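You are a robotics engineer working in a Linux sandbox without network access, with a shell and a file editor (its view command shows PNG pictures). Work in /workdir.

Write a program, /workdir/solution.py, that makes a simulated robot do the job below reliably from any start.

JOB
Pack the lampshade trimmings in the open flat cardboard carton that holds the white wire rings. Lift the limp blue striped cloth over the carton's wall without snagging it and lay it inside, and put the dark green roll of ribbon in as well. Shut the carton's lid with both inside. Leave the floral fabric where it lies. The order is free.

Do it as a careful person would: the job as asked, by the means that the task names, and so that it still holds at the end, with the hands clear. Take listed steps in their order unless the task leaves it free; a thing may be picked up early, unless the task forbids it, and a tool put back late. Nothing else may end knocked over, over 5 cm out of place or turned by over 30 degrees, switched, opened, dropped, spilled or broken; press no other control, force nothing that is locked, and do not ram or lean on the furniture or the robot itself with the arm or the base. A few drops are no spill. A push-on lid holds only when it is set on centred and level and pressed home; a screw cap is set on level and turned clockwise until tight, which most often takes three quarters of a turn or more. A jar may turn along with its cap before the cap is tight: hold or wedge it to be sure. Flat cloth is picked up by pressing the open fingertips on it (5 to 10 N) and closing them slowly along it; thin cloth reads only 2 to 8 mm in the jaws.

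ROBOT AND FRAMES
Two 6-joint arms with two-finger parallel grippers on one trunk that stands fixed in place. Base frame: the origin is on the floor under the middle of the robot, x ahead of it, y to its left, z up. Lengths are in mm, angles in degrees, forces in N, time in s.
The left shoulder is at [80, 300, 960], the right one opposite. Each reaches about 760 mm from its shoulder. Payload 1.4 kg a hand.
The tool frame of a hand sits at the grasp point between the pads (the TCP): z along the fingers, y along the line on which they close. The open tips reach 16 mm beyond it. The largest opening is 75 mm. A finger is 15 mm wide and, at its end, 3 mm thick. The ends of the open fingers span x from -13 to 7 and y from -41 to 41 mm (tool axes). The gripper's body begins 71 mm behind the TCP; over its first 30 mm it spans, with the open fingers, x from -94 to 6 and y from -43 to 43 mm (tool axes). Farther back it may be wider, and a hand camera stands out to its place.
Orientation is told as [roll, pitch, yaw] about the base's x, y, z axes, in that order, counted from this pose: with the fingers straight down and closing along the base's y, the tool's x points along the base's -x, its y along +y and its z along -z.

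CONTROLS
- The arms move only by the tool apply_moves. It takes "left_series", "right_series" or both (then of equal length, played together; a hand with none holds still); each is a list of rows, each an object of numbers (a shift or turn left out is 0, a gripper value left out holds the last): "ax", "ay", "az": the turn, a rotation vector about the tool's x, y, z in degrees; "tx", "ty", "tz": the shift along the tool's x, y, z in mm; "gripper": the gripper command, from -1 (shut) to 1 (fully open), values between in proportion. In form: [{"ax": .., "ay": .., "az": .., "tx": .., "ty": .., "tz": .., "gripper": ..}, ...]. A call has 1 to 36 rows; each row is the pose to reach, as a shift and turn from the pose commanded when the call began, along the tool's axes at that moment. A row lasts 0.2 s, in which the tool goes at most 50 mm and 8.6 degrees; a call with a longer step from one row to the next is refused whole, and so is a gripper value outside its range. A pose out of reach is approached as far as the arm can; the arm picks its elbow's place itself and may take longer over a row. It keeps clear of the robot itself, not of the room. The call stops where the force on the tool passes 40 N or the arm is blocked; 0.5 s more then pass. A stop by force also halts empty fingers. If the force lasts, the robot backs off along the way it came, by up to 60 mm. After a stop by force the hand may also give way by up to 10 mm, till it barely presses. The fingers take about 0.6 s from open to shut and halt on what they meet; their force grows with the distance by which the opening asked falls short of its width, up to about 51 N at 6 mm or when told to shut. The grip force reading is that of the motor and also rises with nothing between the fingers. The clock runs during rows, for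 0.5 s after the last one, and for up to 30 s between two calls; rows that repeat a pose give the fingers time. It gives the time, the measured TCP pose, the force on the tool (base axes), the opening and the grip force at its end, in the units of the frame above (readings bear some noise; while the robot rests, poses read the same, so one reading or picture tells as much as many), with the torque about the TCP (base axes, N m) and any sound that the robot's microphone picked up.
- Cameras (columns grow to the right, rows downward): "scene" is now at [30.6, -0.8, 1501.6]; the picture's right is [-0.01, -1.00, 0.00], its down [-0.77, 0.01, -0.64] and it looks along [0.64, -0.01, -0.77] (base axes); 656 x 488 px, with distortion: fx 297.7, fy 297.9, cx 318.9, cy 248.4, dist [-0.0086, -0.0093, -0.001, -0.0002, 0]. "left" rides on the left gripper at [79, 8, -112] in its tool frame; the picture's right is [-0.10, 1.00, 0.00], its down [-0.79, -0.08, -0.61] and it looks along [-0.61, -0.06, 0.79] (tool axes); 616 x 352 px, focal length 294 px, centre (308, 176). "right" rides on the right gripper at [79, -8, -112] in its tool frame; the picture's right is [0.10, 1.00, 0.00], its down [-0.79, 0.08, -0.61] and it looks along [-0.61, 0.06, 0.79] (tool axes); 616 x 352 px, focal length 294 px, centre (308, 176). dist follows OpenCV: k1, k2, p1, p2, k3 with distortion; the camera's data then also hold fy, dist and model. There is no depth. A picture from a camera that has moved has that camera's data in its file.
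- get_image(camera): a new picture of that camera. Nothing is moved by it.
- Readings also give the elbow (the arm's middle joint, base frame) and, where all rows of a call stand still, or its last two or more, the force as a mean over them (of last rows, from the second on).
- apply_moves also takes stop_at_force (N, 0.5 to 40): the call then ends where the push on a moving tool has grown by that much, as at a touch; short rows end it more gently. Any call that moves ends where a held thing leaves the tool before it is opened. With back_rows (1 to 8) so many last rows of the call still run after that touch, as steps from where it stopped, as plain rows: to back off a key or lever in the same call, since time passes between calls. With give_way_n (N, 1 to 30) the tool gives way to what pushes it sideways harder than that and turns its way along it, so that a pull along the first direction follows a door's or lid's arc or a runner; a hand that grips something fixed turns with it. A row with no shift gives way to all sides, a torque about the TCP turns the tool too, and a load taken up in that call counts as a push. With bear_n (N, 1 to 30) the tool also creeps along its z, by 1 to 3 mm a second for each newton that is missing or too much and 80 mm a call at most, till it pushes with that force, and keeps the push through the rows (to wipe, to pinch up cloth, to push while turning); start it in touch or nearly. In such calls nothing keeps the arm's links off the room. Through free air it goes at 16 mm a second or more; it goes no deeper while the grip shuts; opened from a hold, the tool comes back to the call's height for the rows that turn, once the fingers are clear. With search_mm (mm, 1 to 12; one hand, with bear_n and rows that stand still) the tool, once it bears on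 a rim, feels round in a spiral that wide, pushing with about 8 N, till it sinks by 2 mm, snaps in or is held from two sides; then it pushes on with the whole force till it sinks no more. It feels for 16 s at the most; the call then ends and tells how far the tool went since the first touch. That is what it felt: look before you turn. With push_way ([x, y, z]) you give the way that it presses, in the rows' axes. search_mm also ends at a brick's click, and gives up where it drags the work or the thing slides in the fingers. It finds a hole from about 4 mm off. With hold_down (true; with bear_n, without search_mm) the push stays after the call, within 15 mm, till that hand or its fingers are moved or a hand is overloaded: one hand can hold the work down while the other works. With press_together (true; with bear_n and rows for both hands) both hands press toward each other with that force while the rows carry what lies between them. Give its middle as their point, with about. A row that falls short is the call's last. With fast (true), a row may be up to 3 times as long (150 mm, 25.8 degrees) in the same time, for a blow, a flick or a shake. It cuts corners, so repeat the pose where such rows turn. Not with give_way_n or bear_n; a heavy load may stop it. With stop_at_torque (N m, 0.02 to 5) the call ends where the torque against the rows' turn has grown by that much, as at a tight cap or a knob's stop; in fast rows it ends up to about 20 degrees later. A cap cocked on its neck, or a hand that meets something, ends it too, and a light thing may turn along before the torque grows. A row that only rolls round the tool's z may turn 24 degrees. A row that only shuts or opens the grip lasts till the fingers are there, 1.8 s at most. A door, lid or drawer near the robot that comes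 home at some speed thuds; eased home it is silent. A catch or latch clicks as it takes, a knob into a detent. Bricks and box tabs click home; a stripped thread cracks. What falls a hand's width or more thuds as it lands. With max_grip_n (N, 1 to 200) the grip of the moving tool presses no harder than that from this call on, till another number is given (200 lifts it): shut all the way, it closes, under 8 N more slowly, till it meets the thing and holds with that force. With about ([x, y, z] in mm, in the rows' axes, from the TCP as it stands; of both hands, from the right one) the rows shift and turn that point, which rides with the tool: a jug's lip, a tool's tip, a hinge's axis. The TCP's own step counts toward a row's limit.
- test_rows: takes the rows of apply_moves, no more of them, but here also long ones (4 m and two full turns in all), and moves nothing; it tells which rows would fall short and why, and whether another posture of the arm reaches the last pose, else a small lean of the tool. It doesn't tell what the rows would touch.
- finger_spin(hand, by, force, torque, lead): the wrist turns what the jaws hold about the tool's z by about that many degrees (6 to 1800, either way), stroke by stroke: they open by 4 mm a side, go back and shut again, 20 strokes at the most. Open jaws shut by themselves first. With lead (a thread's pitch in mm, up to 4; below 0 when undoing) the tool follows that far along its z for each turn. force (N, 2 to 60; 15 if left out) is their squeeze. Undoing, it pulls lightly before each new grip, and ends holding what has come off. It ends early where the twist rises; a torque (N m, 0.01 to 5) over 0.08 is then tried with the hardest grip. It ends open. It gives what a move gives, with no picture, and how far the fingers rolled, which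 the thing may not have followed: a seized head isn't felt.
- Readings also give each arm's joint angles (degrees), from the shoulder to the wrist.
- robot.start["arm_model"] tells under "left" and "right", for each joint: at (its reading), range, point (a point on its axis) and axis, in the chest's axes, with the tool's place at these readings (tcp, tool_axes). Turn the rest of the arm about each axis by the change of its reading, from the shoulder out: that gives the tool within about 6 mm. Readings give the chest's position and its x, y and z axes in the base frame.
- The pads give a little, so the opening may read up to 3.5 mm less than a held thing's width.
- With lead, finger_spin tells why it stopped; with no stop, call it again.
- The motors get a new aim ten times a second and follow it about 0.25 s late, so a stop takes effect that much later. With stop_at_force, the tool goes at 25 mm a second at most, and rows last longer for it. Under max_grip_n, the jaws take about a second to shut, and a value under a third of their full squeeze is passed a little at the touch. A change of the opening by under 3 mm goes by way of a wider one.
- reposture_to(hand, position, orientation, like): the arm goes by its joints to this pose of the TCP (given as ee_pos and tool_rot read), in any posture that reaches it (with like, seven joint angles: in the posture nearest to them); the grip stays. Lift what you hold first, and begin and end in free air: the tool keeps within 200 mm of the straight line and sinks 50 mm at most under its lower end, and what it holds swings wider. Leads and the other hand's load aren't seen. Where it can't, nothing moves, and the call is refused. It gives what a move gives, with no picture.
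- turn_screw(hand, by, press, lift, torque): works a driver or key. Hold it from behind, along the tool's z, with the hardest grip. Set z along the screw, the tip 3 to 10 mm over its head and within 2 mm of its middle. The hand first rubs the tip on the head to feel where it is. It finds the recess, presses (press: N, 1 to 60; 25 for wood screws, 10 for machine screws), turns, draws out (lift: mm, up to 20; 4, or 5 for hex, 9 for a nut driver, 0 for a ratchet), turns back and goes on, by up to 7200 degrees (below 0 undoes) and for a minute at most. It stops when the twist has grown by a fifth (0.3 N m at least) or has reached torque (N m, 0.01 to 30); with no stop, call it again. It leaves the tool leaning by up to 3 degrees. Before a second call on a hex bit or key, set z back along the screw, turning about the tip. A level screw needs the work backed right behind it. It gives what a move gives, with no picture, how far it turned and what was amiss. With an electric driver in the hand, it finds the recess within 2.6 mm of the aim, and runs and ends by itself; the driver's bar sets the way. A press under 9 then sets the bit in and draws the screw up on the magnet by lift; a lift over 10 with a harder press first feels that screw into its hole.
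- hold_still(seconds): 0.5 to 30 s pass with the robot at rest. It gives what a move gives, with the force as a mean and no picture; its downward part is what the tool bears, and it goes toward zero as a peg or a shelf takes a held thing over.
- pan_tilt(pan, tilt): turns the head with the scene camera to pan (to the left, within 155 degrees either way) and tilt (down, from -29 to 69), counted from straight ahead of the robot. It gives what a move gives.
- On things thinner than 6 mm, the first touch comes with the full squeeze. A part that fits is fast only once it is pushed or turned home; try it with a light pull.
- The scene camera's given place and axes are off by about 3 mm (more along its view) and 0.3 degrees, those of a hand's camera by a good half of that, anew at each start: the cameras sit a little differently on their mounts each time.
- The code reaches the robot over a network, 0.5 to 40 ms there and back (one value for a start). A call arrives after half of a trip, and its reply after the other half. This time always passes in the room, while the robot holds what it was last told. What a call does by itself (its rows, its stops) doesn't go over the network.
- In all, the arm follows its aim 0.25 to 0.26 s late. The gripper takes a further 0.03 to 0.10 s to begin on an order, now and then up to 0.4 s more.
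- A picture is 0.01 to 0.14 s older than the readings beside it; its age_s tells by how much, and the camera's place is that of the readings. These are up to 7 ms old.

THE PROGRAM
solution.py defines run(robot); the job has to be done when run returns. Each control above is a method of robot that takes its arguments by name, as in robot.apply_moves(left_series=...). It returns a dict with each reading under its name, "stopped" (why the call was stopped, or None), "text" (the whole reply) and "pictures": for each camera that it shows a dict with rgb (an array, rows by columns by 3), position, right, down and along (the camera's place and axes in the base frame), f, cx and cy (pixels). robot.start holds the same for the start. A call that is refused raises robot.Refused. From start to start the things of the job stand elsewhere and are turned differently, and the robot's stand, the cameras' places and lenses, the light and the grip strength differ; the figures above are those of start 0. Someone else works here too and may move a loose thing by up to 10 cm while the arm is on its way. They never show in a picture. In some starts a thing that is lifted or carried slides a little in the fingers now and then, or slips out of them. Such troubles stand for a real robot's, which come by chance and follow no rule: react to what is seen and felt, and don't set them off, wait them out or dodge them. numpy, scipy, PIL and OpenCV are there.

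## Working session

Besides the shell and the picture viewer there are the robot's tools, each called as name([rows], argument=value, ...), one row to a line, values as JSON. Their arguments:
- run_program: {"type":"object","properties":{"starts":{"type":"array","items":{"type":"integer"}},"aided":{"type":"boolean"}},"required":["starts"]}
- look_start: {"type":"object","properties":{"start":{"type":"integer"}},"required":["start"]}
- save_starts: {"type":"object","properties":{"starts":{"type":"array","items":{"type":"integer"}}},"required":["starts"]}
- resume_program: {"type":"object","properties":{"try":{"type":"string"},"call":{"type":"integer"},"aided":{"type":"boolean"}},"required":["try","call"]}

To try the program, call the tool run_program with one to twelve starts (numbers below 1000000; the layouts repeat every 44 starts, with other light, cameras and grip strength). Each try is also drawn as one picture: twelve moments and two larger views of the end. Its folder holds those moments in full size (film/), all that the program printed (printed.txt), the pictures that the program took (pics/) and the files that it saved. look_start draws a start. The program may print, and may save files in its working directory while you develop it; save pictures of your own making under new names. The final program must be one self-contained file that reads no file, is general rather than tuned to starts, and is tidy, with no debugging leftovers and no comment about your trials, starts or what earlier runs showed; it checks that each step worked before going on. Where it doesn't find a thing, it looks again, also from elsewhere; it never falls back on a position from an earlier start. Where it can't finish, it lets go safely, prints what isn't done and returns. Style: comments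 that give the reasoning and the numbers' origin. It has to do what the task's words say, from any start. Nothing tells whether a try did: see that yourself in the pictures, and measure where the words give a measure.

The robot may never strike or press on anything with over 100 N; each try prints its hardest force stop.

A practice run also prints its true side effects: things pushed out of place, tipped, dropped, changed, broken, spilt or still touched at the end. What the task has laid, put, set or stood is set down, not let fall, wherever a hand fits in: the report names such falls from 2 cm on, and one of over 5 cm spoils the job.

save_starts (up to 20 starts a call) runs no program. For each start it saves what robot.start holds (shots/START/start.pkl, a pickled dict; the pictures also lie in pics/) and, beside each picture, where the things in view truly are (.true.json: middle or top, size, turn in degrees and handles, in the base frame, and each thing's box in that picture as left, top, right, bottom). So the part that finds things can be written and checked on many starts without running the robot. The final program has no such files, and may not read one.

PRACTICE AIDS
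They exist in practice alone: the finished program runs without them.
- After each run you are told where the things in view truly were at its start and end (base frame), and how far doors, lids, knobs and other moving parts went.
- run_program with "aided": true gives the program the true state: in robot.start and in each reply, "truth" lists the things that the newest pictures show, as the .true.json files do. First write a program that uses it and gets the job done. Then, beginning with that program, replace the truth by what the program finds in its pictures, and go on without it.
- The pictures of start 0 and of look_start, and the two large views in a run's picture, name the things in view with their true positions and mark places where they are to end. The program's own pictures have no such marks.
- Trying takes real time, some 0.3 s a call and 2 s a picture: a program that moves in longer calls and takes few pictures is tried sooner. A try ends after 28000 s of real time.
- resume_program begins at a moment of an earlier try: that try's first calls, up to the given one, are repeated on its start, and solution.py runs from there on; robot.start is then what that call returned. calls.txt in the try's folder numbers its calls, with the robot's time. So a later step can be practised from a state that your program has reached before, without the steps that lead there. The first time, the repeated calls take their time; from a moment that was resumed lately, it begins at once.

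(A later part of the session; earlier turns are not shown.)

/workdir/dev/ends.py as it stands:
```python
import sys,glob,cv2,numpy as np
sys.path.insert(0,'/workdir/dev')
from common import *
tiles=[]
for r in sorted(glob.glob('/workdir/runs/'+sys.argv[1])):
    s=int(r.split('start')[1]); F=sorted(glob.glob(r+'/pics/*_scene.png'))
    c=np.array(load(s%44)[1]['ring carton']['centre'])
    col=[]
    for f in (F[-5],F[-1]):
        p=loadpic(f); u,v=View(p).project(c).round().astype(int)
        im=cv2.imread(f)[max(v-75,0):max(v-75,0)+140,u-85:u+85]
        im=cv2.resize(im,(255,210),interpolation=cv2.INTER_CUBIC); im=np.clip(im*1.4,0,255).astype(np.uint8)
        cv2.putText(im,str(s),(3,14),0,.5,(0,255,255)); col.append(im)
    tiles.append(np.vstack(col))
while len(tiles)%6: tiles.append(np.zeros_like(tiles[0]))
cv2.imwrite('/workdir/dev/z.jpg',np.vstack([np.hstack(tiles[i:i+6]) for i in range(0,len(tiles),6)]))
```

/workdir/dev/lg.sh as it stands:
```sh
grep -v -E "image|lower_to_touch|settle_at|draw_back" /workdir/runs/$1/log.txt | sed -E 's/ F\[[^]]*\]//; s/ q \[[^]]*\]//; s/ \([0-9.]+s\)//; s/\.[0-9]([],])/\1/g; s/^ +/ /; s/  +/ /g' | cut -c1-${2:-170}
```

run_program(starts=[1062,5001], aided=true)

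```text
start 1062: the program ran to its end; ended at 128 s after 59 calls; force stops 0; side effects: none; picture: runs/041_start1062/film.png
truly, at the start (base frame, mm): ribbon roll middle [349.0, 209.0, 786.0], turned -173.0 degrees; ring carton middle [657.0, 112.0, 798.0], turned 128.0 degrees; striped rag middle [483.0, 346.0, 788.0], its own corners [[428.0, 328.0, 773.0], [434.0, 301.0, 798.0], [543.0, 257.0, 782.0], [440.0, 358.0, 782.0]], 27% lying open; ring carton lid middle [521.0, 6.0, 972.0], turned to 105.1 degrees (shut 0.0, open 120.0); wool pressing mat middle [346.0, 488.0, 766.0], turned -45.0 degrees; iron rest middle [566.0, 509.0, 779.0], turned 135.0 degrees; floral fabric piece middle [250.0, 528.0, 773.0], its own corners [[28.0, 553.0, 772.0], [278.0, 327.0, 772.0], [451.0, 498.0, 780.0], [203.0, 723.0, 772.0]], 100% lying open; wire ring middle [649.0, 117.0, 768.0], turned -10.0 degrees; wire ring middle [662.0, 109.0, 765.0], turned -52.0 degrees; iron dial middle [770.0, 334.0, 807.0], turned to 0.0 degrees (shut 0.0, open 240.0); craft iron middle [758.0, 346.0, 817.0], turned 132.0 degrees
truly, at the end (base frame, mm): ribbon roll middle [349.0, 209.0, 786.0], turned -173.0 degrees; ring carton middle [657.0, 112.0, 798.0], turned 128.0 degrees; striped rag middle [674.0, 127.0, 784.0], its own corners [[727.0, 159.0, 765.0], [649.0, 180.0, 769.0], [629.0, 56.0, 765.0], [698.0, 181.0, 789.0]], 24% lying open; ring carton lid middle [521.0, 6.0, 972.0], turned to 105.1 degrees (shut 0.0, open 120.0); floral fabric piece middle [250.0, 528.0, 773.0], its own corners [[28.0, 553.0, 772.0], [278.0, 327.0, 772.0], [451.0, 498.0, 780.0], [203.0, 723.0, 772.0]], 100% lying open; wool pressing mat middle [346.0, 488.0, 766.0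], turned -45.0 degrees; iron rest middle [566.0, 509.0, 779.0], turned 135.0 degrees
truly, parts that move: ring carton lid turns from 0 (shut) to 120 (open) degrees: 105.1 at the start, 105.1 to 105.1 on the way, 105.1 at the end; iron dial turns from 0 (shut) to 240 (open) degrees: 0 at the start, 0 to 0 on the way, 0 at the end; small spray bottle trigger turns from 0 (shut) to 20 (open) degrees: -0 at the start, -0 to -0 on the way, -0 at the end
The roll and the cloth are in the carton, and its lid is shut.

start 5001: the program ran to its end; ended at 111 s after 55 calls; force stops 0; side effects: none; picture: runs/041_start5001/film.png
truly, at the start (base frame, mm): ribbon roll middle [317.0, 69.0, 786.0], turned 159.0 degrees; ring carton middle [590.0, -71.0, 798.0], turned -39.0 degrees; striped rag middle [483.0, 204.0, 788.0], its own corners [[428.0, 187.0, 773.0], [434.0, 160.0, 798.0], [543.0, 116.0, 782.0], [440.0, 216.0, 782.0]], 27% lying open; ring carton lid middle [700.0, 62.0, 972.0], turned to 105.1 degrees (shut 0.0, open 120.0); wool pressing mat middle [346.0, 347.0, 766.0], turned -45.0 degrees; floral fabric piece middle [250.0, 387.0, 773.0], its own corners [[28.0, 411.0, 772.0], [278.0, 186.0, 772.0], [451.0, 357.0, 780.0], [203.0, 581.0, 772.0]], 100% lying open; iron rest middle [566.0, 368.0, 779.0], turned 135.0 degrees; wire ring middle [584.0, -69.0, 765.0], turned 141.0 degrees; wire ring middle [599.0, -74.0, 768.0], turned -177.0 degrees; iron dial middle [769.0, 192.0, 807.0], turned to 0.0 degrees (shut 0.0, open 240.0); craft iron middle [758.0, 204.0, 817.0], turned 132.0 degrees; small spray bottle trigger middle [672.0, 614.0, 940.0], turned to -0.0 degrees (shut 0.0, open 20.0); small spray bottle middle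 [700.0, 601.0, 872.0], turned -25.0 degrees
truly, at the end (base frame, mm): ribbon roll middle [317.0, 69.0, 786.0], turned 159.0 degrees; ring carton middle [590.0, -71.0, 798.0], turned -39.0 degrees; striped rag middle [580.0, -56.0, 782.0], its own corners [[582.0, -15.0, 765.0], [524.0, -52.0, 764.0], [647.0, -130.0, 764.0], [521.0, -22.0, 775.0]], 23% lying open; ring carton lid middle [700.0, 62.0, 972.0], turned to 105.1 degrees (shut 0.0, open 120.0); floral fabric piece middle [250.0, 387.0, 773.0], its own corners [[28.0, 412.0, 772.0], [278.0, 186.0, 772.0], [451.0, 357.0, 780.0], [203.0, 581.0, 772.0]], 100% lying open; wool pressing mat middle [346.0, 347.0, 766.0], turned -45.0 degrees; iron rest middle [566.0, 368.0, 779.0], turned 135.0 degrees; stiffener bottle middle [-1.0, 694.0, 844.0], turned -70.0 degrees; small spray bottle trigger middle [672.0, 614.0, 940.0], turned to -0.0 degrees (shut 0.0, open 20.0)
truly, parts that move: ring carton lid turns from 0 (shut) to 120 (open) degrees: 105.1 at the start, 105.1 to 105.1 on the way, 105.1 at the end; iron dial turns from 0 (shut) to 240 (open) degrees: 0 at the start, 0 to 0 on the way, 0 at the end; small spray bottle trigger turns from 0 (shut) to 20 (open) degrees: -0 at the start, -0 to -0 on the way, -0 at the end
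The roll and the cloth are in the carton, and its lid is shut.
```

```bash
cd /workdir && cat src/*.py > solution.py; for s in 1062 5001; do sh dev/lg.sh 041_start$s 110 | grep -E "depth_am|set_opening<(grip|set_d)|INJECT|PRINT|find_hang"; echo; done; md5sum solution.py; python3 -m pyflakes solution.py 2>&1 | head; awk 'length>120' solution.py
```

```text
 depth_among: 33.94
 depth_among: -132.58
16 t=35.3 set_opening<grip_cloth l [497, 351, 788] w 5.4 g 10.9 
 find_hang: 97.02
25 t=53.8 set_opening<set_down l [308, 476, 1043] w 0.0 g 43.3 
 depth_among: 42.43
 depth_among: 73.82
40 t=81.8 set_opening<grip_cloth l [311, 472, 797] w 6.8 g 21.6 
 find_hang: 100.89
INJECT stuck
48 t=103.2 set_opening<set_down l [646, 152, 1036] w 6.5 g 18.5 
52 t=113.0 set_opening<set_down l [646, 151, 1039] w 0.0 g 42.6 
PRINT The roll and the cloth are in the carton, and its lid is shut.

 depth_among: 44.79
 depth_among: -130.74
16 t=32.7 set_opening<grip_cloth l [485, 199, 790] w 7.4 g 41.4 
 find_hang: 0.00
25 t=51.2 set_opening<set_down l [307, 336, 1044] w 0.0 g 37.3 
 depth_among: 36.00
 depth_among: 68.59
40 t=74.9 set_opening<grip_cloth l [316, 331, 797] w 7.0 g 8.9 
 find_hang: 106.32
INJECT stuck
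48 t=94.3 set_opening<set_down l [544, -29, 1039] w 7.0 g 8.5 
52 t=104.4 set_opening<set_down l [546, -28, 1040] w 0.0 g 37.9 
PRINT The roll and the cloth are in the carton, and its lid is shut.

77d3ec2ea7c374181c0618e1a10f588e  solution.py
python3.13: No module named pyflakes
```

```bash
cd /workdir && diff dev/final_028.py solution.py | grep '^>' | cut -c3- | head -120
```

```text
WORK_MIDDLE, WORK_REACH = (450, 60), 500     # middle and half width of the table's part in reach
        self.cast = np.float32([-0.03, 0, -0.12])    # the mat's log colour in average light
        colours = np.log(cv2.remap(self.rgb, pixels, None, cv2.INTER_LINEAR) + 12) - self.cast
    def balance(self, spread):
        """Make the mat grey. Light and camera shift its hues by 0.04 on average, and by up to 0.14.

        The floral fabric, the walls and the card are greyish too, but all of them are yellower.
        """
        _, colours, seen = self.from_above(vectors(*WORK_MIDDLE, MAT_Z), WORK_REACH, 4)
        colours = blur(colours, 1)[morph(seen, cv2.MORPH_ERODE, 2)]
        hues = colours - colours[:, 1:2]
        hues = hues[(np.abs(hues) < spread).all(1) & (colours[:, 1] > 4.4)]
        if len(hues) > 200:
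            bluer_half = hues[hues[:, 2].argsort()[len(hues) // 2:]]
            alike = (np.abs(hues - np.median(bluer_half, 0)) < 0.06).all(1)
            self.cast += np.median(hues[alike] if alike.any() else hues, 0)

    red, green, blue = np.moveaxis(blur(colours, 1), -1, 0)
    red, green, blue = np.moveaxis(blur(np.log(view.rgb + 12) - view.cast, 1.5), -1, 0)
        glare = np.maximum(np.exp(red - 4), 1)    # white light thins the contrasts as it brightens
                                           glare * (core_red - red), 2 * glare * (green - red),
                                           3 + 10 * (green - blue)]))
    colours, seen = blur(colours, 0.6), morph(seen, cv2.MORPH_ERODE, 3)
def find_flowers(view):
    """The places of the floral fabric's pink flowers. The iron rest's red is darker and yellower."""
    places, colours, seen = view.from_above(vectors(*WORK_MIDDLE, MAT_Z), WORK_REACH, 2)
    red, green, blue = np.moveaxis(blur(colours, 1), -1, 0)
    pink = seen & (red - green > 0.12) & (blue - green > -0.04) & (red > blue) & (green > 4.4)
    places = places[morph(pink, cv2.MORPH_OPEN, 2)]
    # Low sun turns spots of white paint pink as well, but those lie far from the rest.
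    return places[np.linalg.norm(places - np.median(places, 0), axis=1) < 280] if len(places) else places


def depth_among(places, point):
    """How far within the convex outline of the places a point lies, seen from above (negative outside)."""
    return ((places - point)[:, :2] @ circle(1, 16).T).max(0, initial=-np.inf).min()


    red, green, blue = np.moveaxis(blur(colours, 1), -1, 0)
def way_out(positions, axes):
    """The opened hand's way up a descent. It begins along the fingers, as one may be under a fold."""
    back = -60 * axes[..., -1:, :, 2] * [1, 1, 0]
    return positions + back * (positions[..., 2:] > positions[..., -1:, 2:]), axes


def joined(*runs):
    return [np.concatenate(parts, 1) for parts in zip(*runs)]


        return (stroke_risk(room, hand, *joined(approach(*lift), lift), FULL_OPENING)
        if thing is CLOTH:
            positions, axes = joined(way_out(positions, axes), (positions, axes))
        self.room = self.sill = self.flowers = None
        view.balance(0.2)
        view.balance(0.12)    # it may not see the mat, and must not go by the card instead
        self.room, self.flowers = Room(carton, tuple(walls)), find_flowers(view)
        If the head then finds it in the same place, the grip goes ahead.
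            if seen is None or np.linalg.norm((seen - expected)[:2]) > 40:
            top = top if seen is None else seen
        if places is None or depth_among(places, pinch) < 12:
        # On the floral fabric, which ends some 40 mm beyond its flowers, a pressing finger gathers both.
        if depth_among(self.flowers, pinch) > -40 - FULL_OPENING / 2:
            arm.settle_at(arm.position + 8 * UP, 1)
    def lower(self, arm, thing):
        """Down the arm's stroke till the thing rests."""

    def set_down(self, arm, thing):
        """Lower the thing, open and rise. Shutting the jaws then tells if it has come up again."""
        way, held = arm.stroke, self.held
        for _ in range(3):
            self.lower(arm, thing)
            self.release(arm)
            if thing is CLOTH:
                arm.stroke = Stroke(way.hand, *way_out(way.positions, way.axes), way.cost)
            arm.withdraw()
            arm.set_opening(0)
            if arm.opening < thing.width[0]:
                return
            arm.stroke, self.held = way, held
        raise Trouble(f"the {thing.name} does not come off the {arm.hand} hand")
```

run_program(starts=[1063,1064,1065,1066,1067,1068,1069,1070,1071,1072,1073])

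```text
start 1063: the program ran to its end; ended at 158 s after 85 calls; force stops 0; side effects: none; picture: runs/042_start1063/film.png
truly, at the start (base frame, mm): ribbon roll middle [217.0, 114.0, 786.0], turned 133.0 degrees; ring carton middle [549.0, -37.0, 798.0], turned 137.0 degrees; striped rag middle [413.0, 204.0, 788.0], its own corners [[357.0, 187.0, 773.0], [364.0, 160.0, 798.0], [472.0, 116.0, 782.0], [369.0, 216.0, 782.0]], 27% lying open; ring carton lid middle [430.0, -163.0, 972.0], turned to 105.1 degrees (shut 0.0, open 120.0); iron rest middle [495.0, 368.0, 779.0], turned 135.0 degrees; wool pressing mat middle [276.0, 347.0, 766.0], turned -45.0 degrees; floral fabric piece middle [180.0, 387.0, 773.0], its own corners [[-43.0, 411.0, 772.0], [207.0, 186.0, 772.0], [381.0, 357.0, 780.0], [133.0, 581.0, 772.0]], 100% lying open; iron dial middle [699.0, 192.0, 807.0], turned to 0.0 degrees (shut 0.0, open 240.0); craft iron middle [688.0, 204.0, 817.0], turned 132.0 degrees; wire ring middle [540.0, -33.0, 768.0], turned -1.0 degrees; wire ring middle [555.0, -39.0, 765.0], turned -43.0 degrees; small spray bottle middle [629.0, 601.0, 872.0], turned -25.0 degrees
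truly, at the end (base frame, mm): ring carton middle [549.0, -37.0, 798.0], turned 137.0 degrees; striped rag middle [534.0, -49.0, 781.0], its own corners [[558.0, -52.0, 767.0], [497.0, 21.0, 764.0], [464.0, -127.0, 774.0], [542.0, -5.0, 790.0]], 27% lying open; ring carton lid middle [553.0, -33.0, 838.0], turned to -0.0 degrees (shut 0.0, open 120.0); floral fabric piece middle [180.0, 387.0, 773.0], its own corners [[-43.0, 411.0, 772.0], [207.0, 186.0, 772.0], [381.0, 357.0, 780.0], [133.0, 581.0, 772.0]], 100% lying open; wool pressing mat middle [276.0, 347.0, 766.0], turned -45.0 degrees; iron rest middle [495.0, 368.0, 779.0], turned 135.0 degrees; small spray bottle trigger middle [602.0, 614.0, 940.0], turned to -0.0 degrees (shut 0.0, open 20.0); small spray bottle middle [629.0, 601.0, 872.0], turned -25.0 degrees
truly, parts that move: ring carton lid turns from 0 (shut) to 120 (open) degrees: 105.1 at the start, -0 to 105.3 on the way, -0 at the end; iron dial turns from 0 (shut) to 240 (open) degrees: 0 at the start, 0 to 0 on the way, 0 at the end; small spray bottle trigger turns from 0 (shut) to 20 (open) degrees: -0 at the start, -0 to -0 on the way, -0 at the end
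The roll and the cloth are in the carton, and its lid is shut.

start 1064: the program ran to its end; ended at 170 s after 96 calls; force stops 0; side effects: none; picture: runs/042_start1064/film.png
truly, at the start (base frame, mm): ribbon roll middle [291.0, 93.0, 786.0], turned -11.0 degrees; ring carton middle [569.0, -14.0, 798.0], turned 138.0 degrees; striped rag middle [413.0, 204.0, 788.0], its own corners [[357.0, 187.0, 773.0], [364.0, 160.0, 798.0], [472.0, 116.0, 782.0], [369.0, 216.0, 782.0]], 27% lying open; ring carton lid middle [453.0, -143.0, 972.0], turned to 105.1 degrees (shut 0.0, open 120.0); iron rest middle [495.0, 368.0, 779.0], turned 135.0 degrees; wool pressing mat middle [276.0, 347.0, 766.0], turned -45.0 degrees; floral fabric piece middle [180.0, 387.0, 773.0], its own corners [[-43.0, 411.0, 772.0], [207.0, 186.0, 772.0], [381.0, 357.0, 780.0], [133.0, 581.0, 772.0]], 100% lying open; iron dial middle [699.0, 192.0, 807.0], turned to 0.0 degrees (shut 0.0, open 240.0); craft iron middle [688.0, 204.0, 817.0], turned 132.0 degrees; wire ring middle [560.0, -11.0, 768.0], turned 0.0 degrees; small spray bottle middle [629.0, 601.0, 872.0], turned -25.0 degrees; wire ring middle [574.0, -17.0, 765.0], turned -42.0 degrees
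truly, at the end (base frame, mm): ring carton middle [569.0, -14.0, 798.0], turned 138.0 degrees; striped rag middle [591.0, 11.0, 781.0], its own corners [[547.0, -37.0, 764.0], [581.0, -57.0, 801.0], [704.0, 41.0, 773.0], [541.0, -18.0, 790.0]], 29% lying open; ring carton lid middle [572.0, -10.0, 838.0], turned to -0.0 degrees (shut 0.0, open 120.0); floral fabric piece middle [180.0, 387.0, 773.0], its own corners [[-43.0, 411.0, 772.0], [208.0, 186.0, 772.0], [381.0, 357.0, 780.0], [133.0, 581.0, 772.0]], 100% lying open; wool pressing mat middle [276.0, 347.0, 766.0], turned -45.0 degrees; iron rest middle [495.0, 368.0, 779.0], turned 135.0 degrees; small spray bottle trigger middle [602.0, 614.0, 940.0], turned to -0.0 degrees (shut 0.0, open 20.0); small spray bottle middle [629.0, 601.0, 872.0], turned -25.0 degrees
truly, parts that move: ring carton lid turns from 0 (shut) to 120 (open) degrees: 105.1 at the start, -0 to 105.1 on the way, -0 at the end; iron dial turns from 0 (shut) to 240 (open) degrees: 0 at the start, 0 to 0 on the way, 0 at the end; small spray bottle trigger turns from 0 (shut) to 20 (open) degrees: -0 at the start, -0 to -0 on the way, -0 at the end
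Trying again: the ribbon roll is no longer where it was
The roll and the cloth are in the carton, and its lid is shut.

start 1065: the program ran to its end; ended at 192 s after 100 calls; force stops 0; side effects: none; picture: runs/042_start1065/film.png
truly, at the start (base frame, mm): ribbon roll middle [291.0, 96.0, 786.0], turned -26.0 degrees; ring carton middle [602.0, -103.0, 798.0], turned -34.0 degrees; striped rag middle [483.0, 204.0, 788.0], its own corners [[428.0, 187.0, 773.0], [434.0, 160.0, 798.0], [543.0, 116.0, 782.0], [440.0, 216.0, 782.0]], 27% lying open; ring carton lid middle [698.0, 41.0, 972.0], turned to 105.1 degrees (shut 0.0, open 120.0); wool pressing mat middle [346.0, 347.0, 766.0], turned -45.0 degrees; floral fabric piece middle [250.0, 387.0, 773.0], its own corners [[28.0, 411.0, 772.0], [278.0, 186.0, 772.0], [451.0, 357.0, 780.0], [203.0, 581.0, 772.0]], 100% lying open; iron rest middle [566.0, 368.0, 779.0], turned 135.0 degrees; wire ring middle [596.0, -102.0, 765.0], turned 146.0 degrees; wire ring middle [612.0, -105.0, 768.0], turned -172.0 degrees; iron dial middle [770.0, 192.0, 807.0], turned to 0.0 degrees (shut 0.0, open 240.0); craft iron middle [758.0, 204.0, 817.0], turned 132.0 degrees; small spray bottle trigger middle [672.0, 614.0, 940.0], turned to -0.0 degrees (shut 0.0, open 20.0); small spray bottle middle [700.0, 601.0, 872.0], turned -25.0 degrees
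truly, at the end (base frame, mm): ribbon roll middle [514.0, -120.0, 781.0], turned -32.0 degrees; ring carton middle [579.0, -83.0, 798.0], turned -35.0 degrees; striped rag middle [583.0, -54.0, 780.0], its own corners [[524.0, -27.0, 767.0], [522.0, -90.0, 766.0], [604.0, -100.0, 764.0], [534.0, -49.0, 802.0]], 24% lying open; ring carton lid middle [576.0, -87.0, 838.0], turned to -0.0 degrees (shut 0.0, open 120.0); floral fabric piece middle [250.0, 387.0, 773.0], its own corners [[28.0, 411.0, 772.0], [278.0, 186.0, 772.0], [451.0, 357.0, 780.0], [203.0, 581.0, 772.0]], 100% lying open; wool pressing mat middle [346.0, 347.0, 766.0], turned -45.0 degrees; iron rest middle [566.0, 368.0, 779.0], turned 135.0 degrees; small spray bottle trigger middle [672.0, 614.0, 940.0], turned to -0.0 degrees (shut 0.0, open 20.0)
truly, parts that move: ring carton lid turns from 0 (shut) to 120 (open) degrees: 105.1 at the start, -0 to 105.9 on the way, -0 at the end; iron dial turns from 0 (shut) to 240 (open) degrees: 0 at the start, 0 to 0 on the way, 0 at the end; small spray bottle trigger turns from 0 (shut) to 20 (open) degrees: -0 at the start, -0 to -0 on the way, -0 at the end
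Trying again: the ribbon roll is no longer where it was
The roll and the cloth are in the carton, and its lid is shut.

start 1066: the program ran to its end; ended at 177 s after 97 calls; force stops 0; side effects: none; picture: runs/042_start1066/film.png
truly, at the start (base frame, mm): ribbon roll middle [329.0, 43.0, 786.0], turned 15.0 degrees; ring carton middle [538.0, -74.0, 798.0], turned -57.0 degrees; striped rag middle [413.0, 204.0, 788.0], its own corners [[357.0, 187.0, 773.0], [364.0, 160.0, 798.0], [472.0, 116.0, 782.0], [369.0, 216.0, 782.0]], 27% lying open; ring carton lid middle [684.0, 19.0, 972.0], turned to 105.1 degrees (shut 0.0, open 120.0); iron rest middle [495.0, 368.0, 779.0], turned 135.0 degrees; wool pressing mat middle [276.0, 347.0, 766.0], turned -45.0 degrees; floral fabric piece middle [180.0, 387.0, 773.0], its own corners [[-43.0, 411.0, 772.0], [207.0, 186.0, 772.0], [381.0, 357.0, 780.0], [133.0, 581.0, 772.0]], 100% lying open; iron dial middle [700.0, 191.0, 807.0], turned to 0.0 degrees (shut 0.0, open 240.0); wire ring middle [533.0, -70.0, 765.0], turned 123.0 degrees; craft iron middle [689.0, 203.0, 817.0], turned 132.0 degrees; wire ring middle [546.0, -80.0, 768.0], turned 165.0 degrees; small spray bottle middle [629.0, 601.0, 872.0], turned -25.0 degrees
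truly, at the end (base frame, mm): ribbon roll middle [470.0, -95.0, 782.0], turned -9.0 degrees; ring carton middle [538.0, -74.0, 798.0], turned -57.0 degrees; striped rag middle [558.0, -65.0, 781.0], its own corners [[554.0, -10.0, 764.0], [502.0, -40.0, 764.0], [499.0, -110.0, 776.0], [530.0, -22.0, 782.0]], 24% lying open; ring carton lid middle [534.0, -77.0, 838.0], turned to -0.0 degrees (shut 0.0, open 120.0); floral fabric piece middle [180.0, 387.0, 773.0], its own corners [[-43.0, 411.0, 772.0], [208.0, 186.0, 772.0], [381.0, 357.0, 780.0], [132.0, 581.0, 772.0]], 100% lying open; wool pressing mat middle [276.0, 347.0, 766.0], turned -45.0 degrees; iron rest middle [495.0, 368.0, 779.0], turned 135.0 degrees; small spray bottle trigger middle [602.0, 614.0, 940.0], turned to -0.0 degrees (shut 0.0, open 20.0); small spray bottle middle [629.0, 601.0, 872.0], turned -25.0 degrees; wire ring middle [533.0, -70.0, 765.0], turned 123.0 degrees; wire ring middle [546.0, -80.0, 768.0], turned 165.0 degrees
truly, parts that move: ring carton lid turns from 0 (shut) to 120 (open) degrees: 105.1 at the start, -0 to 105.1 on the way, -0 at the end; iron dial turns from 0 (shut) to 240 (open) degrees: 0 at the start, 0 to 0 on the way, 0 at the end; small spray bottle trigger turns from 0 (shut) to 20 (open) degrees: -0 at the start, -0 to -0 on the way, -0 at the end
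Trying again: the ribbon roll is no longer where it was
The roll and the cloth are in the carton, and its lid is shut.

start 1067: the program ran to its end; ended at 220 s after 102 calls; force stops 0; side effects: none; picture: runs/042_start1067/film.png
truly, at the start (base frame, mm): ribbon roll middle [272.0, 38.0, 786.0], turned -41.0 degrees; ring carton middle [566.0, -97.0, 798.0], turned 42.0 degrees; striped rag middle [448.0, 169.0, 788.0], its own corners [[392.0, 151.0, 773.0], [399.0, 125.0, 798.0], [507.0, 81.0, 782.0], [405.0, 181.0, 782.0]], 27% lying open; ring carton lid middle [450.0, 31.0, 972.0], turned to 105.1 degrees (shut 0.0, open 120.0); wool pressing mat middle [311.0, 311.0, 766.0], turned -45.0 degrees; iron rest middle [530.0, 332.0, 779.0], turned 135.0 degrees; floral fabric piece middle [215.0, 352.0, 773.0], its own corners [[-8.0, 376.0, 772.0], [243.0, 150.0, 772.0], [416.0, 321.0, 780.0], [168.0, 546.0, 772.0]], 100% lying open; wire ring middle [563.0, -102.0, 765.0], turned -138.0 degrees; wire ring middle [571.0, -89.0, 768.0], turned -96.0 degrees; small spray bottle middle [665.0, 566.0, 872.0], turned -25.0 degrees; craft iron middle [723.0, 169.0, 817.0], turned 132.0 degrees
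truly, at the end (base frame, mm): ring carton middle [566.0, -97.0, 798.0], turned 42.0 degrees; striped rag middle [587.0, -102.0, 786.0], its own corners [[637.0, -109.0, 767.0], [581.0, -56.0, 764.0], [536.0, -168.0, 764.0], [613.0, -44.0, 764.0]], 19% lying open; ring carton lid middle [570.0, -101.0, 838.0], turned to -0.0 degrees (shut 0.0, open 120.0); floral fabric piece middle [215.0, 352.0, 773.0], its own corners [[-8.0, 376.0, 772.0], [243.0, 150.0, 772.0], [416.0, 321.0, 780.0], [168.0, 546.0, 772.0]], 100% lying open; wool pressing mat middle [311.0, 311.0, 766.0], turned -45.0 degrees; iron rest middle [530.0, 332.0, 779.0], turned 135.0 degrees; small spray bottle trigger middle [637.0, 579.0, 940.0], turned to -0.0 degrees (shut 0.0, open 20.0)
truly, parts that move: ring carton lid turns from 0 (shut) to 120 (open) degrees: 105.1 at the start, -0 to 105.1 on the way, -0 at the end; small spray bottle trigger turns from 0 (shut) to 20 (open) degrees: -0 at the start, -0 to -0 on the way, -0 at the end; iron dial turns from 0 (shut) to 240 (open) degrees: 0 at the start, 0 to 0 on the way, 0 at the end
The roll and the cloth are in the carton, and its lid is shut.

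start 1068: the program ran to its end; ended at 163 s after 84 calls; force stops 0; side effects: none; picture: runs/042_start1068/film.png
truly, at the start (base frame, mm): ribbon roll middle [206.0, 172.0, 786.0], turned -139.0 degrees; ring carton middle [574.0, 30.0, 798.0], turned 124.0 degrees; striped rag middle [413.0, 275.0, 788.0], its own corners [[357.0, 257.0, 773.0], [364.0, 231.0, 798.0], [472.0, 187.0, 782.0], [369.0, 287.0, 782.0]], 27% lying open; ring carton lid middle [431.0, -67.0, 972.0], turned to 105.1 degrees (shut 0.0, open 120.0); iron rest middle [495.0, 439.0, 779.0], turned 135.0 degrees; wool pressing mat middle [276.0, 417.0, 766.0], turned -45.0 degrees; floral fabric piece middle [180.0, 458.0, 773.0], its own corners [[-43.0, 482.0, 772.0], [207.0, 257.0, 772.0], [381.0, 427.0, 780.0], [133.0, 652.0, 772.0]], 100% lying open; iron dial middle [699.0, 263.0, 807.0], turned to 0.0 degrees (shut 0.0, open 240.0); craft iron middle [688.0, 275.0, 817.0], turned 132.0 degrees; wire ring middle [567.0, 35.0, 768.0], turned -14.0 degrees; wire ring middle [579.0, 26.0, 765.0], turned -56.0 degrees; small spray bottle middle [629.0, 672.0, 872.0], turned -25.0 degrees
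truly, at the end (base frame, mm): ribbon roll middle [626.0, 73.0, 777.0], turned 94.0 degrees; ring carton middle [577.0, 29.0, 798.0], turned 124.0 degrees; striped rag middle [542.0, 32.0, 782.0], its own corners [[563.0, 63.0, 764.0], [492.0, 58.0, 764.0], [586.0, -43.0, 764.0], [479.0, 74.0, 764.0]], 25% lying open; ring carton lid middle [581.0, 32.0, 838.0], turned to -0.0 degrees (shut 0.0, open 120.0); wool pressing mat middle [276.0, 418.0, 766.0], turned -45.0 degrees; floral fabric piece middle [180.0, 458.0, 773.0], its own corners [[-43.0, 482.0, 772.0], [208.0, 257.0, 772.0], [381.0, 428.0, 780.0], [133.0, 652.0, 772.0]], 100% lying open; iron rest middle [495.0, 439.0, 779.0], turned 135.0 degrees; small spray bottle trigger middle [602.0, 685.0, 940.0], turned to -0.0 degrees (shut 0.0, open 20.0)
truly, parts that move: ring carton lid turns from 0 (shut) to 120 (open) degrees: 105.1 at the start, -0 to 105.1 on the way, -0 at the end; iron dial turns from 0 (shut) to 240 (open) degrees: 0 at the start, 0 to 0 on the way, 0 at the end; small spray bottle trigger turns from 0 (shut) to 20 (open) degrees: -0 at the start, -0 to -0 on the way, -0 at the end
The roll and the cloth are in the carton, and its lid is shut.

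start 1069: the program ran to its end; ended at 159 s after 85 calls; force stops 0; side effects: none; picture: runs/042_start1069/film.png
truly, at the start (base frame, mm): ribbon roll middle [440.0, -66.0, 786.0], turned 149.0 degrees; ring carton middle [631.0, -210.0, 798.0], turned 136.0 degrees; striped rag middle [554.0, 63.0, 788.0], its own corners [[498.0, 45.0, 773.0], [505.0, 19.0, 798.0], [613.0, -26.0, 782.0], [511.0, 75.0, 782.0]], 27% lying open; ring carton lid middle [512.0, -335.0, 972.0], turned to 105.1 degrees (shut 0.0, open 120.0); floral fabric piece middle [321.0, 246.0, 773.0], its own corners [[98.0, 270.0, 772.0], [349.0, 44.0, 772.0], [522.0, 215.0, 780.0], [274.0, 440.0, 772.0]], 100% lying open; wool pressing mat middle [417.0, 205.0, 766.0], turned -45.0 degrees; iron rest middle [636.0, 226.0, 779.0], turned 135.0 degrees; wire ring middle [623.0, -206.0, 768.0], turned -2.0 degrees; wire ring middle [637.0, -213.0, 765.0], turned -44.0 degrees; small spray bottle middle [771.0, 460.0, 872.0], turned -25.0 degrees
truly, at the end (base frame, mm): ring carton middle [631.0, -211.0, 798.0], turned 136.0 degrees; striped rag middle [664.0, -211.0, 782.0], its own corners [[618.0, -216.0, 764.0], [599.0, -217.0, 807.0], [708.0, -303.0, 768.0], [619.0, -193.0, 785.0]], 24% lying open; ring carton lid middle [635.0, -207.0, 838.0], turned to -0.0 degrees (shut 0.0, open 120.0); floral fabric piece middle [321.0, 246.0, 773.0], its own corners [[98.0, 270.0, 772.0], [349.0, 44.0, 772.0], [522.0, 215.0, 780.0], [274.0, 440.0, 772.0]], 100% lying open; spare glue bottle middle [11.0, 576.0, 818.0], turned -67.0 degrees; wool pressing mat middle [417.0, 205.0, 766.0], turned -45.0 degrees
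truly, parts that move: ring carton lid turns from 0 (shut) to 120 (open) degrees: 105.1 at the start, -0 to 105.2 on the way, -0 at the end; iron dial turns from 0 (shut) to 240 (open) degrees: 0 at the start, 0 to 0 on the way, 0 at the end
The roll and the cloth are in the carton, and its lid is shut.

start 1070: the program ran to its end; ended at 158 s after 90 calls; force stops 0; side effects: none; picture: runs/042_start1070/film.png
truly, at the start (base frame, mm): ribbon roll middle [399.0, 46.0, 786.0], turned 145.0 degrees; ring carton middle [569.0, -85.0, 798.0], turned 126.0 degrees; striped rag middle [483.0, 204.0, 788.0], its own corners [[428.0, 187.0, 773.0], [434.0, 160.0, 798.0], [543.0, 116.0, 782.0], [440.0, 216.0, 782.0]], 27% lying open; ring carton lid middle [429.0, -187.0, 972.0], turned to 105.1 degrees (shut 0.0, open 120.0); wool pressing mat middle [346.0, 347.0, 766.0], turned -45.0 degrees; floral fabric piece middle [250.0, 387.0, 773.0], its own corners [[28.0, 411.0, 772.0], [278.0, 186.0, 772.0], [451.0, 357.0, 780.0], [203.0, 581.0, 772.0]], 100% lying open; iron rest middle [566.0, 368.0, 779.0], turned 135.0 degrees; wire ring middle [561.0, -80.0, 768.0], turned -12.0 degrees; wire ring middle [574.0, -88.0, 765.0], turned -54.0 degrees; iron dial middle [771.0, 191.0, 807.0], turned to 0.0 degrees (shut 0.0, open 240.0); craft iron middle [760.0, 203.0, 817.0], turned 132.0 degrees; small spray bottle trigger middle [672.0, 614.0, 940.0], turned to -0.0 degrees (shut 0.0, open 20.0); small spray bottle middle [700.0, 601.0, 872.0], turned -25.0 degrees
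truly, at the end (base frame, mm): ring carton middle [569.0, -85.0, 798.0], turned 126.0 degrees; striped rag middle [568.0, -64.0, 782.0], its own corners [[641.0, -59.0, 765.0], [584.0, -12.0, 764.0], [509.0, -110.0, 764.0], [579.0, 5.0, 764.0]], 26% lying open; ring carton lid middle [573.0, -82.0, 838.0], turned to -0.0 degrees (shut 0.0, open 120.0); floral fabric piece middle [250.0, 387.0, 773.0], its own corners [[28.0, 411.0, 772.0], [278.0, 186.0, 772.0], [451.0, 357.0, 780.0], [203.0, 581.0, 772.0]], 100% lying open; wool pressing mat middle [346.0, 347.0, 766.0], turned -45.0 degrees; iron rest middle [566.0, 368.0, 779.0], turned 135.0 degrees; wire ring middle [551.0, -74.0, 768.0], turned -11.0 degrees; wire ring middle [573.0, -88.0, 765.0], turned -54.0 degrees
truly, parts that move: ring carton lid turns from 0 (shut) to 120 (open) degrees: 105.1 at the start, 0 to 105.2 on the way, -0 at the end; iron dial turns from 0 (shut) to 240 (open) degrees: 0 at the start, 0 to 0 on the way, 0 at the end; small spray bottle trigger turns from 0 (shut) to 20 (open) degrees: -0 at the start, -0 to -0 on the way, -0 at the end
The roll and the cloth are in the carton, and its lid is shut.

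start 1071: the program ran to its end; ended at 156 s after 84 calls; force stops 0; side effects: none; picture: runs/042_start1071/film.png
truly, at the start (base frame, mm): ribbon roll middle [284.0, 36.0, 786.0], turned -170.0 degrees; ring carton middle [582.0, -66.0, 798.0], turned -55.0 degrees; striped rag middle [448.0, 169.0, 788.0], its own corners [[392.0, 151.0, 773.0], [399.0, 125.0, 798.0], [507.0, 81.0, 782.0], [405.0, 181.0, 782.0]], 27% lying open; ring carton lid middle [723.0, 34.0, 972.0], turned to 105.1 degrees (shut 0.0, open 120.0); wool pressing mat middle [311.0, 311.0, 766.0], turned -45.0 degrees; iron rest middle [530.0, 332.0, 779.0], turned 135.0 degrees; floral fabric piece middle [215.0, 352.0, 773.0], its own corners [[-8.0, 376.0, 772.0], [243.0, 150.0, 772.0], [416.0, 321.0, 780.0], [168.0, 546.0, 772.0]], 100% lying open; wire ring middle [590.0, -71.0, 768.0], turned 167.0 degrees; wire ring middle [577.0, -62.0, 765.0], turned 125.0 degrees; iron dial middle [734.0, 157.0, 807.0], turned to 0.0 degrees (shut 0.0, open 240.0); craft iron middle [723.0, 169.0, 817.0], turned 132.0 degrees; small spray bottle middle [665.0, 566.0, 872.0], turned -25.0 degrees
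truly, at the end (base frame, mm): ribbon roll middle [509.0, -96.0, 783.0], turned 157.0 degrees; ring carton middle [583.0, -67.0, 798.0], turned -54.0 degrees; striped rag middle [601.0, -60.0, 783.0], its own corners [[661.0, -13.0, 764.0], [589.0, -14.0, 768.0], [501.0, -50.0, 798.0], [625.0, -9.0, 782.0]], 25% lying open; ring carton lid middle [578.0, -70.0, 838.0], turned to -0.0 degrees (shut 0.0, open 120.0); floral fabric piece middle [215.0, 352.0, 773.0], its own corners [[-8.0, 376.0, 772.0], [243.0, 150.0, 772.0], [416.0, 321.0, 780.0], [168.0, 546.0, 772.0]], 100% lying open; wool pressing mat middle [311.0, 311.0, 766.0], turned -45.0 degrees; iron rest middle [530.0, 332.0, 779.0], turned 135.0 degrees; stiffener bottle middle [-37.0, 659.0, 844.0], turned -70.0 degrees; small spray bottle trigger middle [637.0, 579.0, 940.0], turned to -0.0 degrees (shut 0.0, open 20.0); small spray bottle middle [665.0, 566.0, 872.0], turned -25.0 degrees
truly, parts that move: ring carton lid turns from 0 (shut) to 120 (open) degrees: 105.1 at the start, -0 to 105.2 on the way, -0 at the end; iron dial turns from 0 (shut) to 240 (open) degrees: 0 at the start, 0 to 0 on the way, 0 at the end; small spray bottle trigger turns from 0 (shut) to 20 (open) degrees: -0 at the start, -0 to -0 on the way, -0 at the end
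The roll and the cloth are in the carton, and its lid is shut.

start 1072: the program ran to its end; ended at 152 s after 80 calls; force stops 0; side effects: none; picture: runs/042_start1072/film.png
truly, at the start (base frame, mm): ribbon roll middle [363.0, 83.0, 786.0], turned 117.0 degrees; ring carton middle [592.0, -80.0, 798.0], turned 131.0 degrees; striped rag middle [483.0, 204.0, 788.0], its own corners [[428.0, 187.0, 773.0], [434.0, 160.0, 798.0], [543.0, 116.0, 782.0], [440.0, 216.0, 782.0]], 27% lying open; ring carton lid middle [462.0, -194.0, 972.0], turned to 105.1 degrees (shut 0.0, open 120.0); wool pressing mat middle [346.0, 347.0, 766.0], turned -45.0 degrees; floral fabric piece middle [250.0, 387.0, 773.0], its own corners [[28.0, 411.0, 772.0], [278.0, 186.0, 772.0], [451.0, 357.0, 780.0], [203.0, 581.0, 772.0]], 100% lying open; iron rest middle [566.0, 368.0, 779.0], turned 135.0 degrees; wire ring middle [584.0, -75.0, 768.0], turned -7.0 degrees; wire ring middle [597.0, -83.0, 765.0], turned -49.0 degrees; iron dial middle [770.0, 192.0, 807.0], turned to 0.0 degrees (shut 0.0, open 240.0); craft iron middle [759.0, 204.0, 817.0], turned 132.0 degrees; small spray bottle trigger middle [672.0, 614.0, 940.0], turned to -0.0 degrees (shut 0.0, open 20.0); small spray bottle middle [700.0, 601.0, 872.0], turned -25.0 degrees
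truly, at the end (base frame, mm): ribbon roll middle [527.0, -35.0, 780.0], turned 105.0 degrees; ring carton middle [592.0, -80.0, 798.0], turned 131.0 degrees; striped rag middle [626.0, -82.0, 779.0], its own corners [[677.0, -29.0, 774.0], [637.0, -36.0, 788.0], [523.0, -112.0, 764.0], [637.0, -17.0, 764.0]], 28% lying open; ring carton lid middle [596.0, -76.0, 838.0], turned to -0.0 degrees (shut 0.0, open 120.0); floral fabric piece middle [250.0, 387.0, 773.0], its own corners [[28.0, 411.0, 772.0], [278.0, 186.0, 772.0], [451.0, 357.0, 780.0], [203.0, 581.0, 772.0]], 100% lying open; wool pressing mat middle [346.0, 347.0, 766.0], turned -45.0 degrees; iron rest middle [566.0, 368.0, 779.0], turned 135.0 degrees
truly, parts that move: ring carton lid turns from 0 (shut) to 120 (open) degrees: 105.1 at the start, -0 to 105.2 on the way, -0 at the end; iron dial turns from 0 (shut) to 240 (open) degrees: 0 at the start, 0 to 0 on the way, 0 at the end; small spray bottle trigger turns from 0 (shut) to 20 (open) degrees: -0 at the start, -0 to -0 on the way, -0 at the end
The roll and the cloth are in the carton, and its lid is shut.

start 1073: the program ran to its end; ended at 169 s after 91 calls; force stops 0; side effects: none; picture: runs/042_start1073/film.png
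truly, at the start (base frame, mm): ribbon roll middle [259.0, 98.0, 786.0], turned 32.0 degrees; ring carton middle [542.0, -88.0, 798.0], turned -49.0 degrees; striped rag middle [413.0, 204.0, 788.0], its own corners [[357.0, 187.0, 773.0], [364.0, 160.0, 798.0], [472.0, 116.0, 782.0], [369.0, 216.0, 782.0]], 27% lying open; ring carton lid middle [672.0, 25.0, 972.0], turned to 105.1 degrees (shut 0.0, open 120.0); iron rest middle [495.0, 368.0, 779.0], turned 135.0 degrees; wool pressing mat middle [276.0, 347.0, 766.0], turned -45.0 degrees; floral fabric piece middle [180.0, 387.0, 773.0], its own corners [[-43.0, 411.0, 772.0], [207.0, 186.0, 772.0], [381.0, 357.0, 780.0], [133.0, 581.0, 772.0]], 100% lying open; iron dial middle [699.0, 192.0, 807.0], turned to 0.0 degrees (shut 0.0, open 240.0); wire ring middle [536.0, -85.0, 765.0], turned 131.0 degrees; wire ring middle [550.0, -92.0, 768.0], turned 173.0 degrees; craft iron middle [688.0, 204.0, 817.0], turned 132.0 degrees; small spray bottle middle [629.0, 601.0, 872.0], turned -25.0 degrees
truly, at the end (base frame, mm): ribbon roll middle [473.0, -120.0, 782.0], turned 4.0 degrees; ring carton middle [540.0, -85.0, 798.0], turned -49.0 degrees; striped rag middle [542.0, -84.0, 781.0], its own corners [[504.0, -140.0, 782.0], [527.0, -151.0, 799.0], [629.0, -119.0, 768.0], [495.0, -90.0, 776.0]], 27% lying open; ring carton lid middle [536.0, -88.0, 838.0], turned to -0.0 degrees (shut 0.0, open 120.0); floral fabric piece middle [180.0, 387.0, 773.0], its own corners [[-43.0, 411.0, 772.0], [208.0, 186.0, 772.0], [381.0, 357.0, 780.0], [132.0, 581.0, 772.0]], 100% lying open; wool pressing mat middle [276.0, 347.0, 766.0], turned -45.0 degrees; iron rest middle [495.0, 368.0, 779.0], turned 135.0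 degrees; small spray bottle trigger middle [602.0, 614.0, 940.0], turned to -0.0 degrees (shut 0.0, open 20.0); wire ring middle [534.0, -82.0, 765.0], turned 131.0 degrees; wire ring middle [548.0, -90.0, 768.0], turned 173.0 degrees; small spray bottle middle [629.0, 601.0, 872.0], turned -25.0 degrees
truly, parts that move: ring carton lid turns from 0 (shut) to 120 (open) degrees: 105.1 at the start, -0 to 105.3 on the way, -0 at the end; iron dial turns from 0 (shut) to 240 (open) degrees: 0 at the start, 0 to 0 on the way, 0 at the end; small spray bottle trigger turns from 0 (shut) to 20 (open) degrees: -0 at the start, -0 to -0 on the way, -0 at the end
The roll and the cloth are in the carton, and its lid is shut.
```

```bash
cd /workdir && python3 dev/ends.py '042*'
```

```text
(no output)
```

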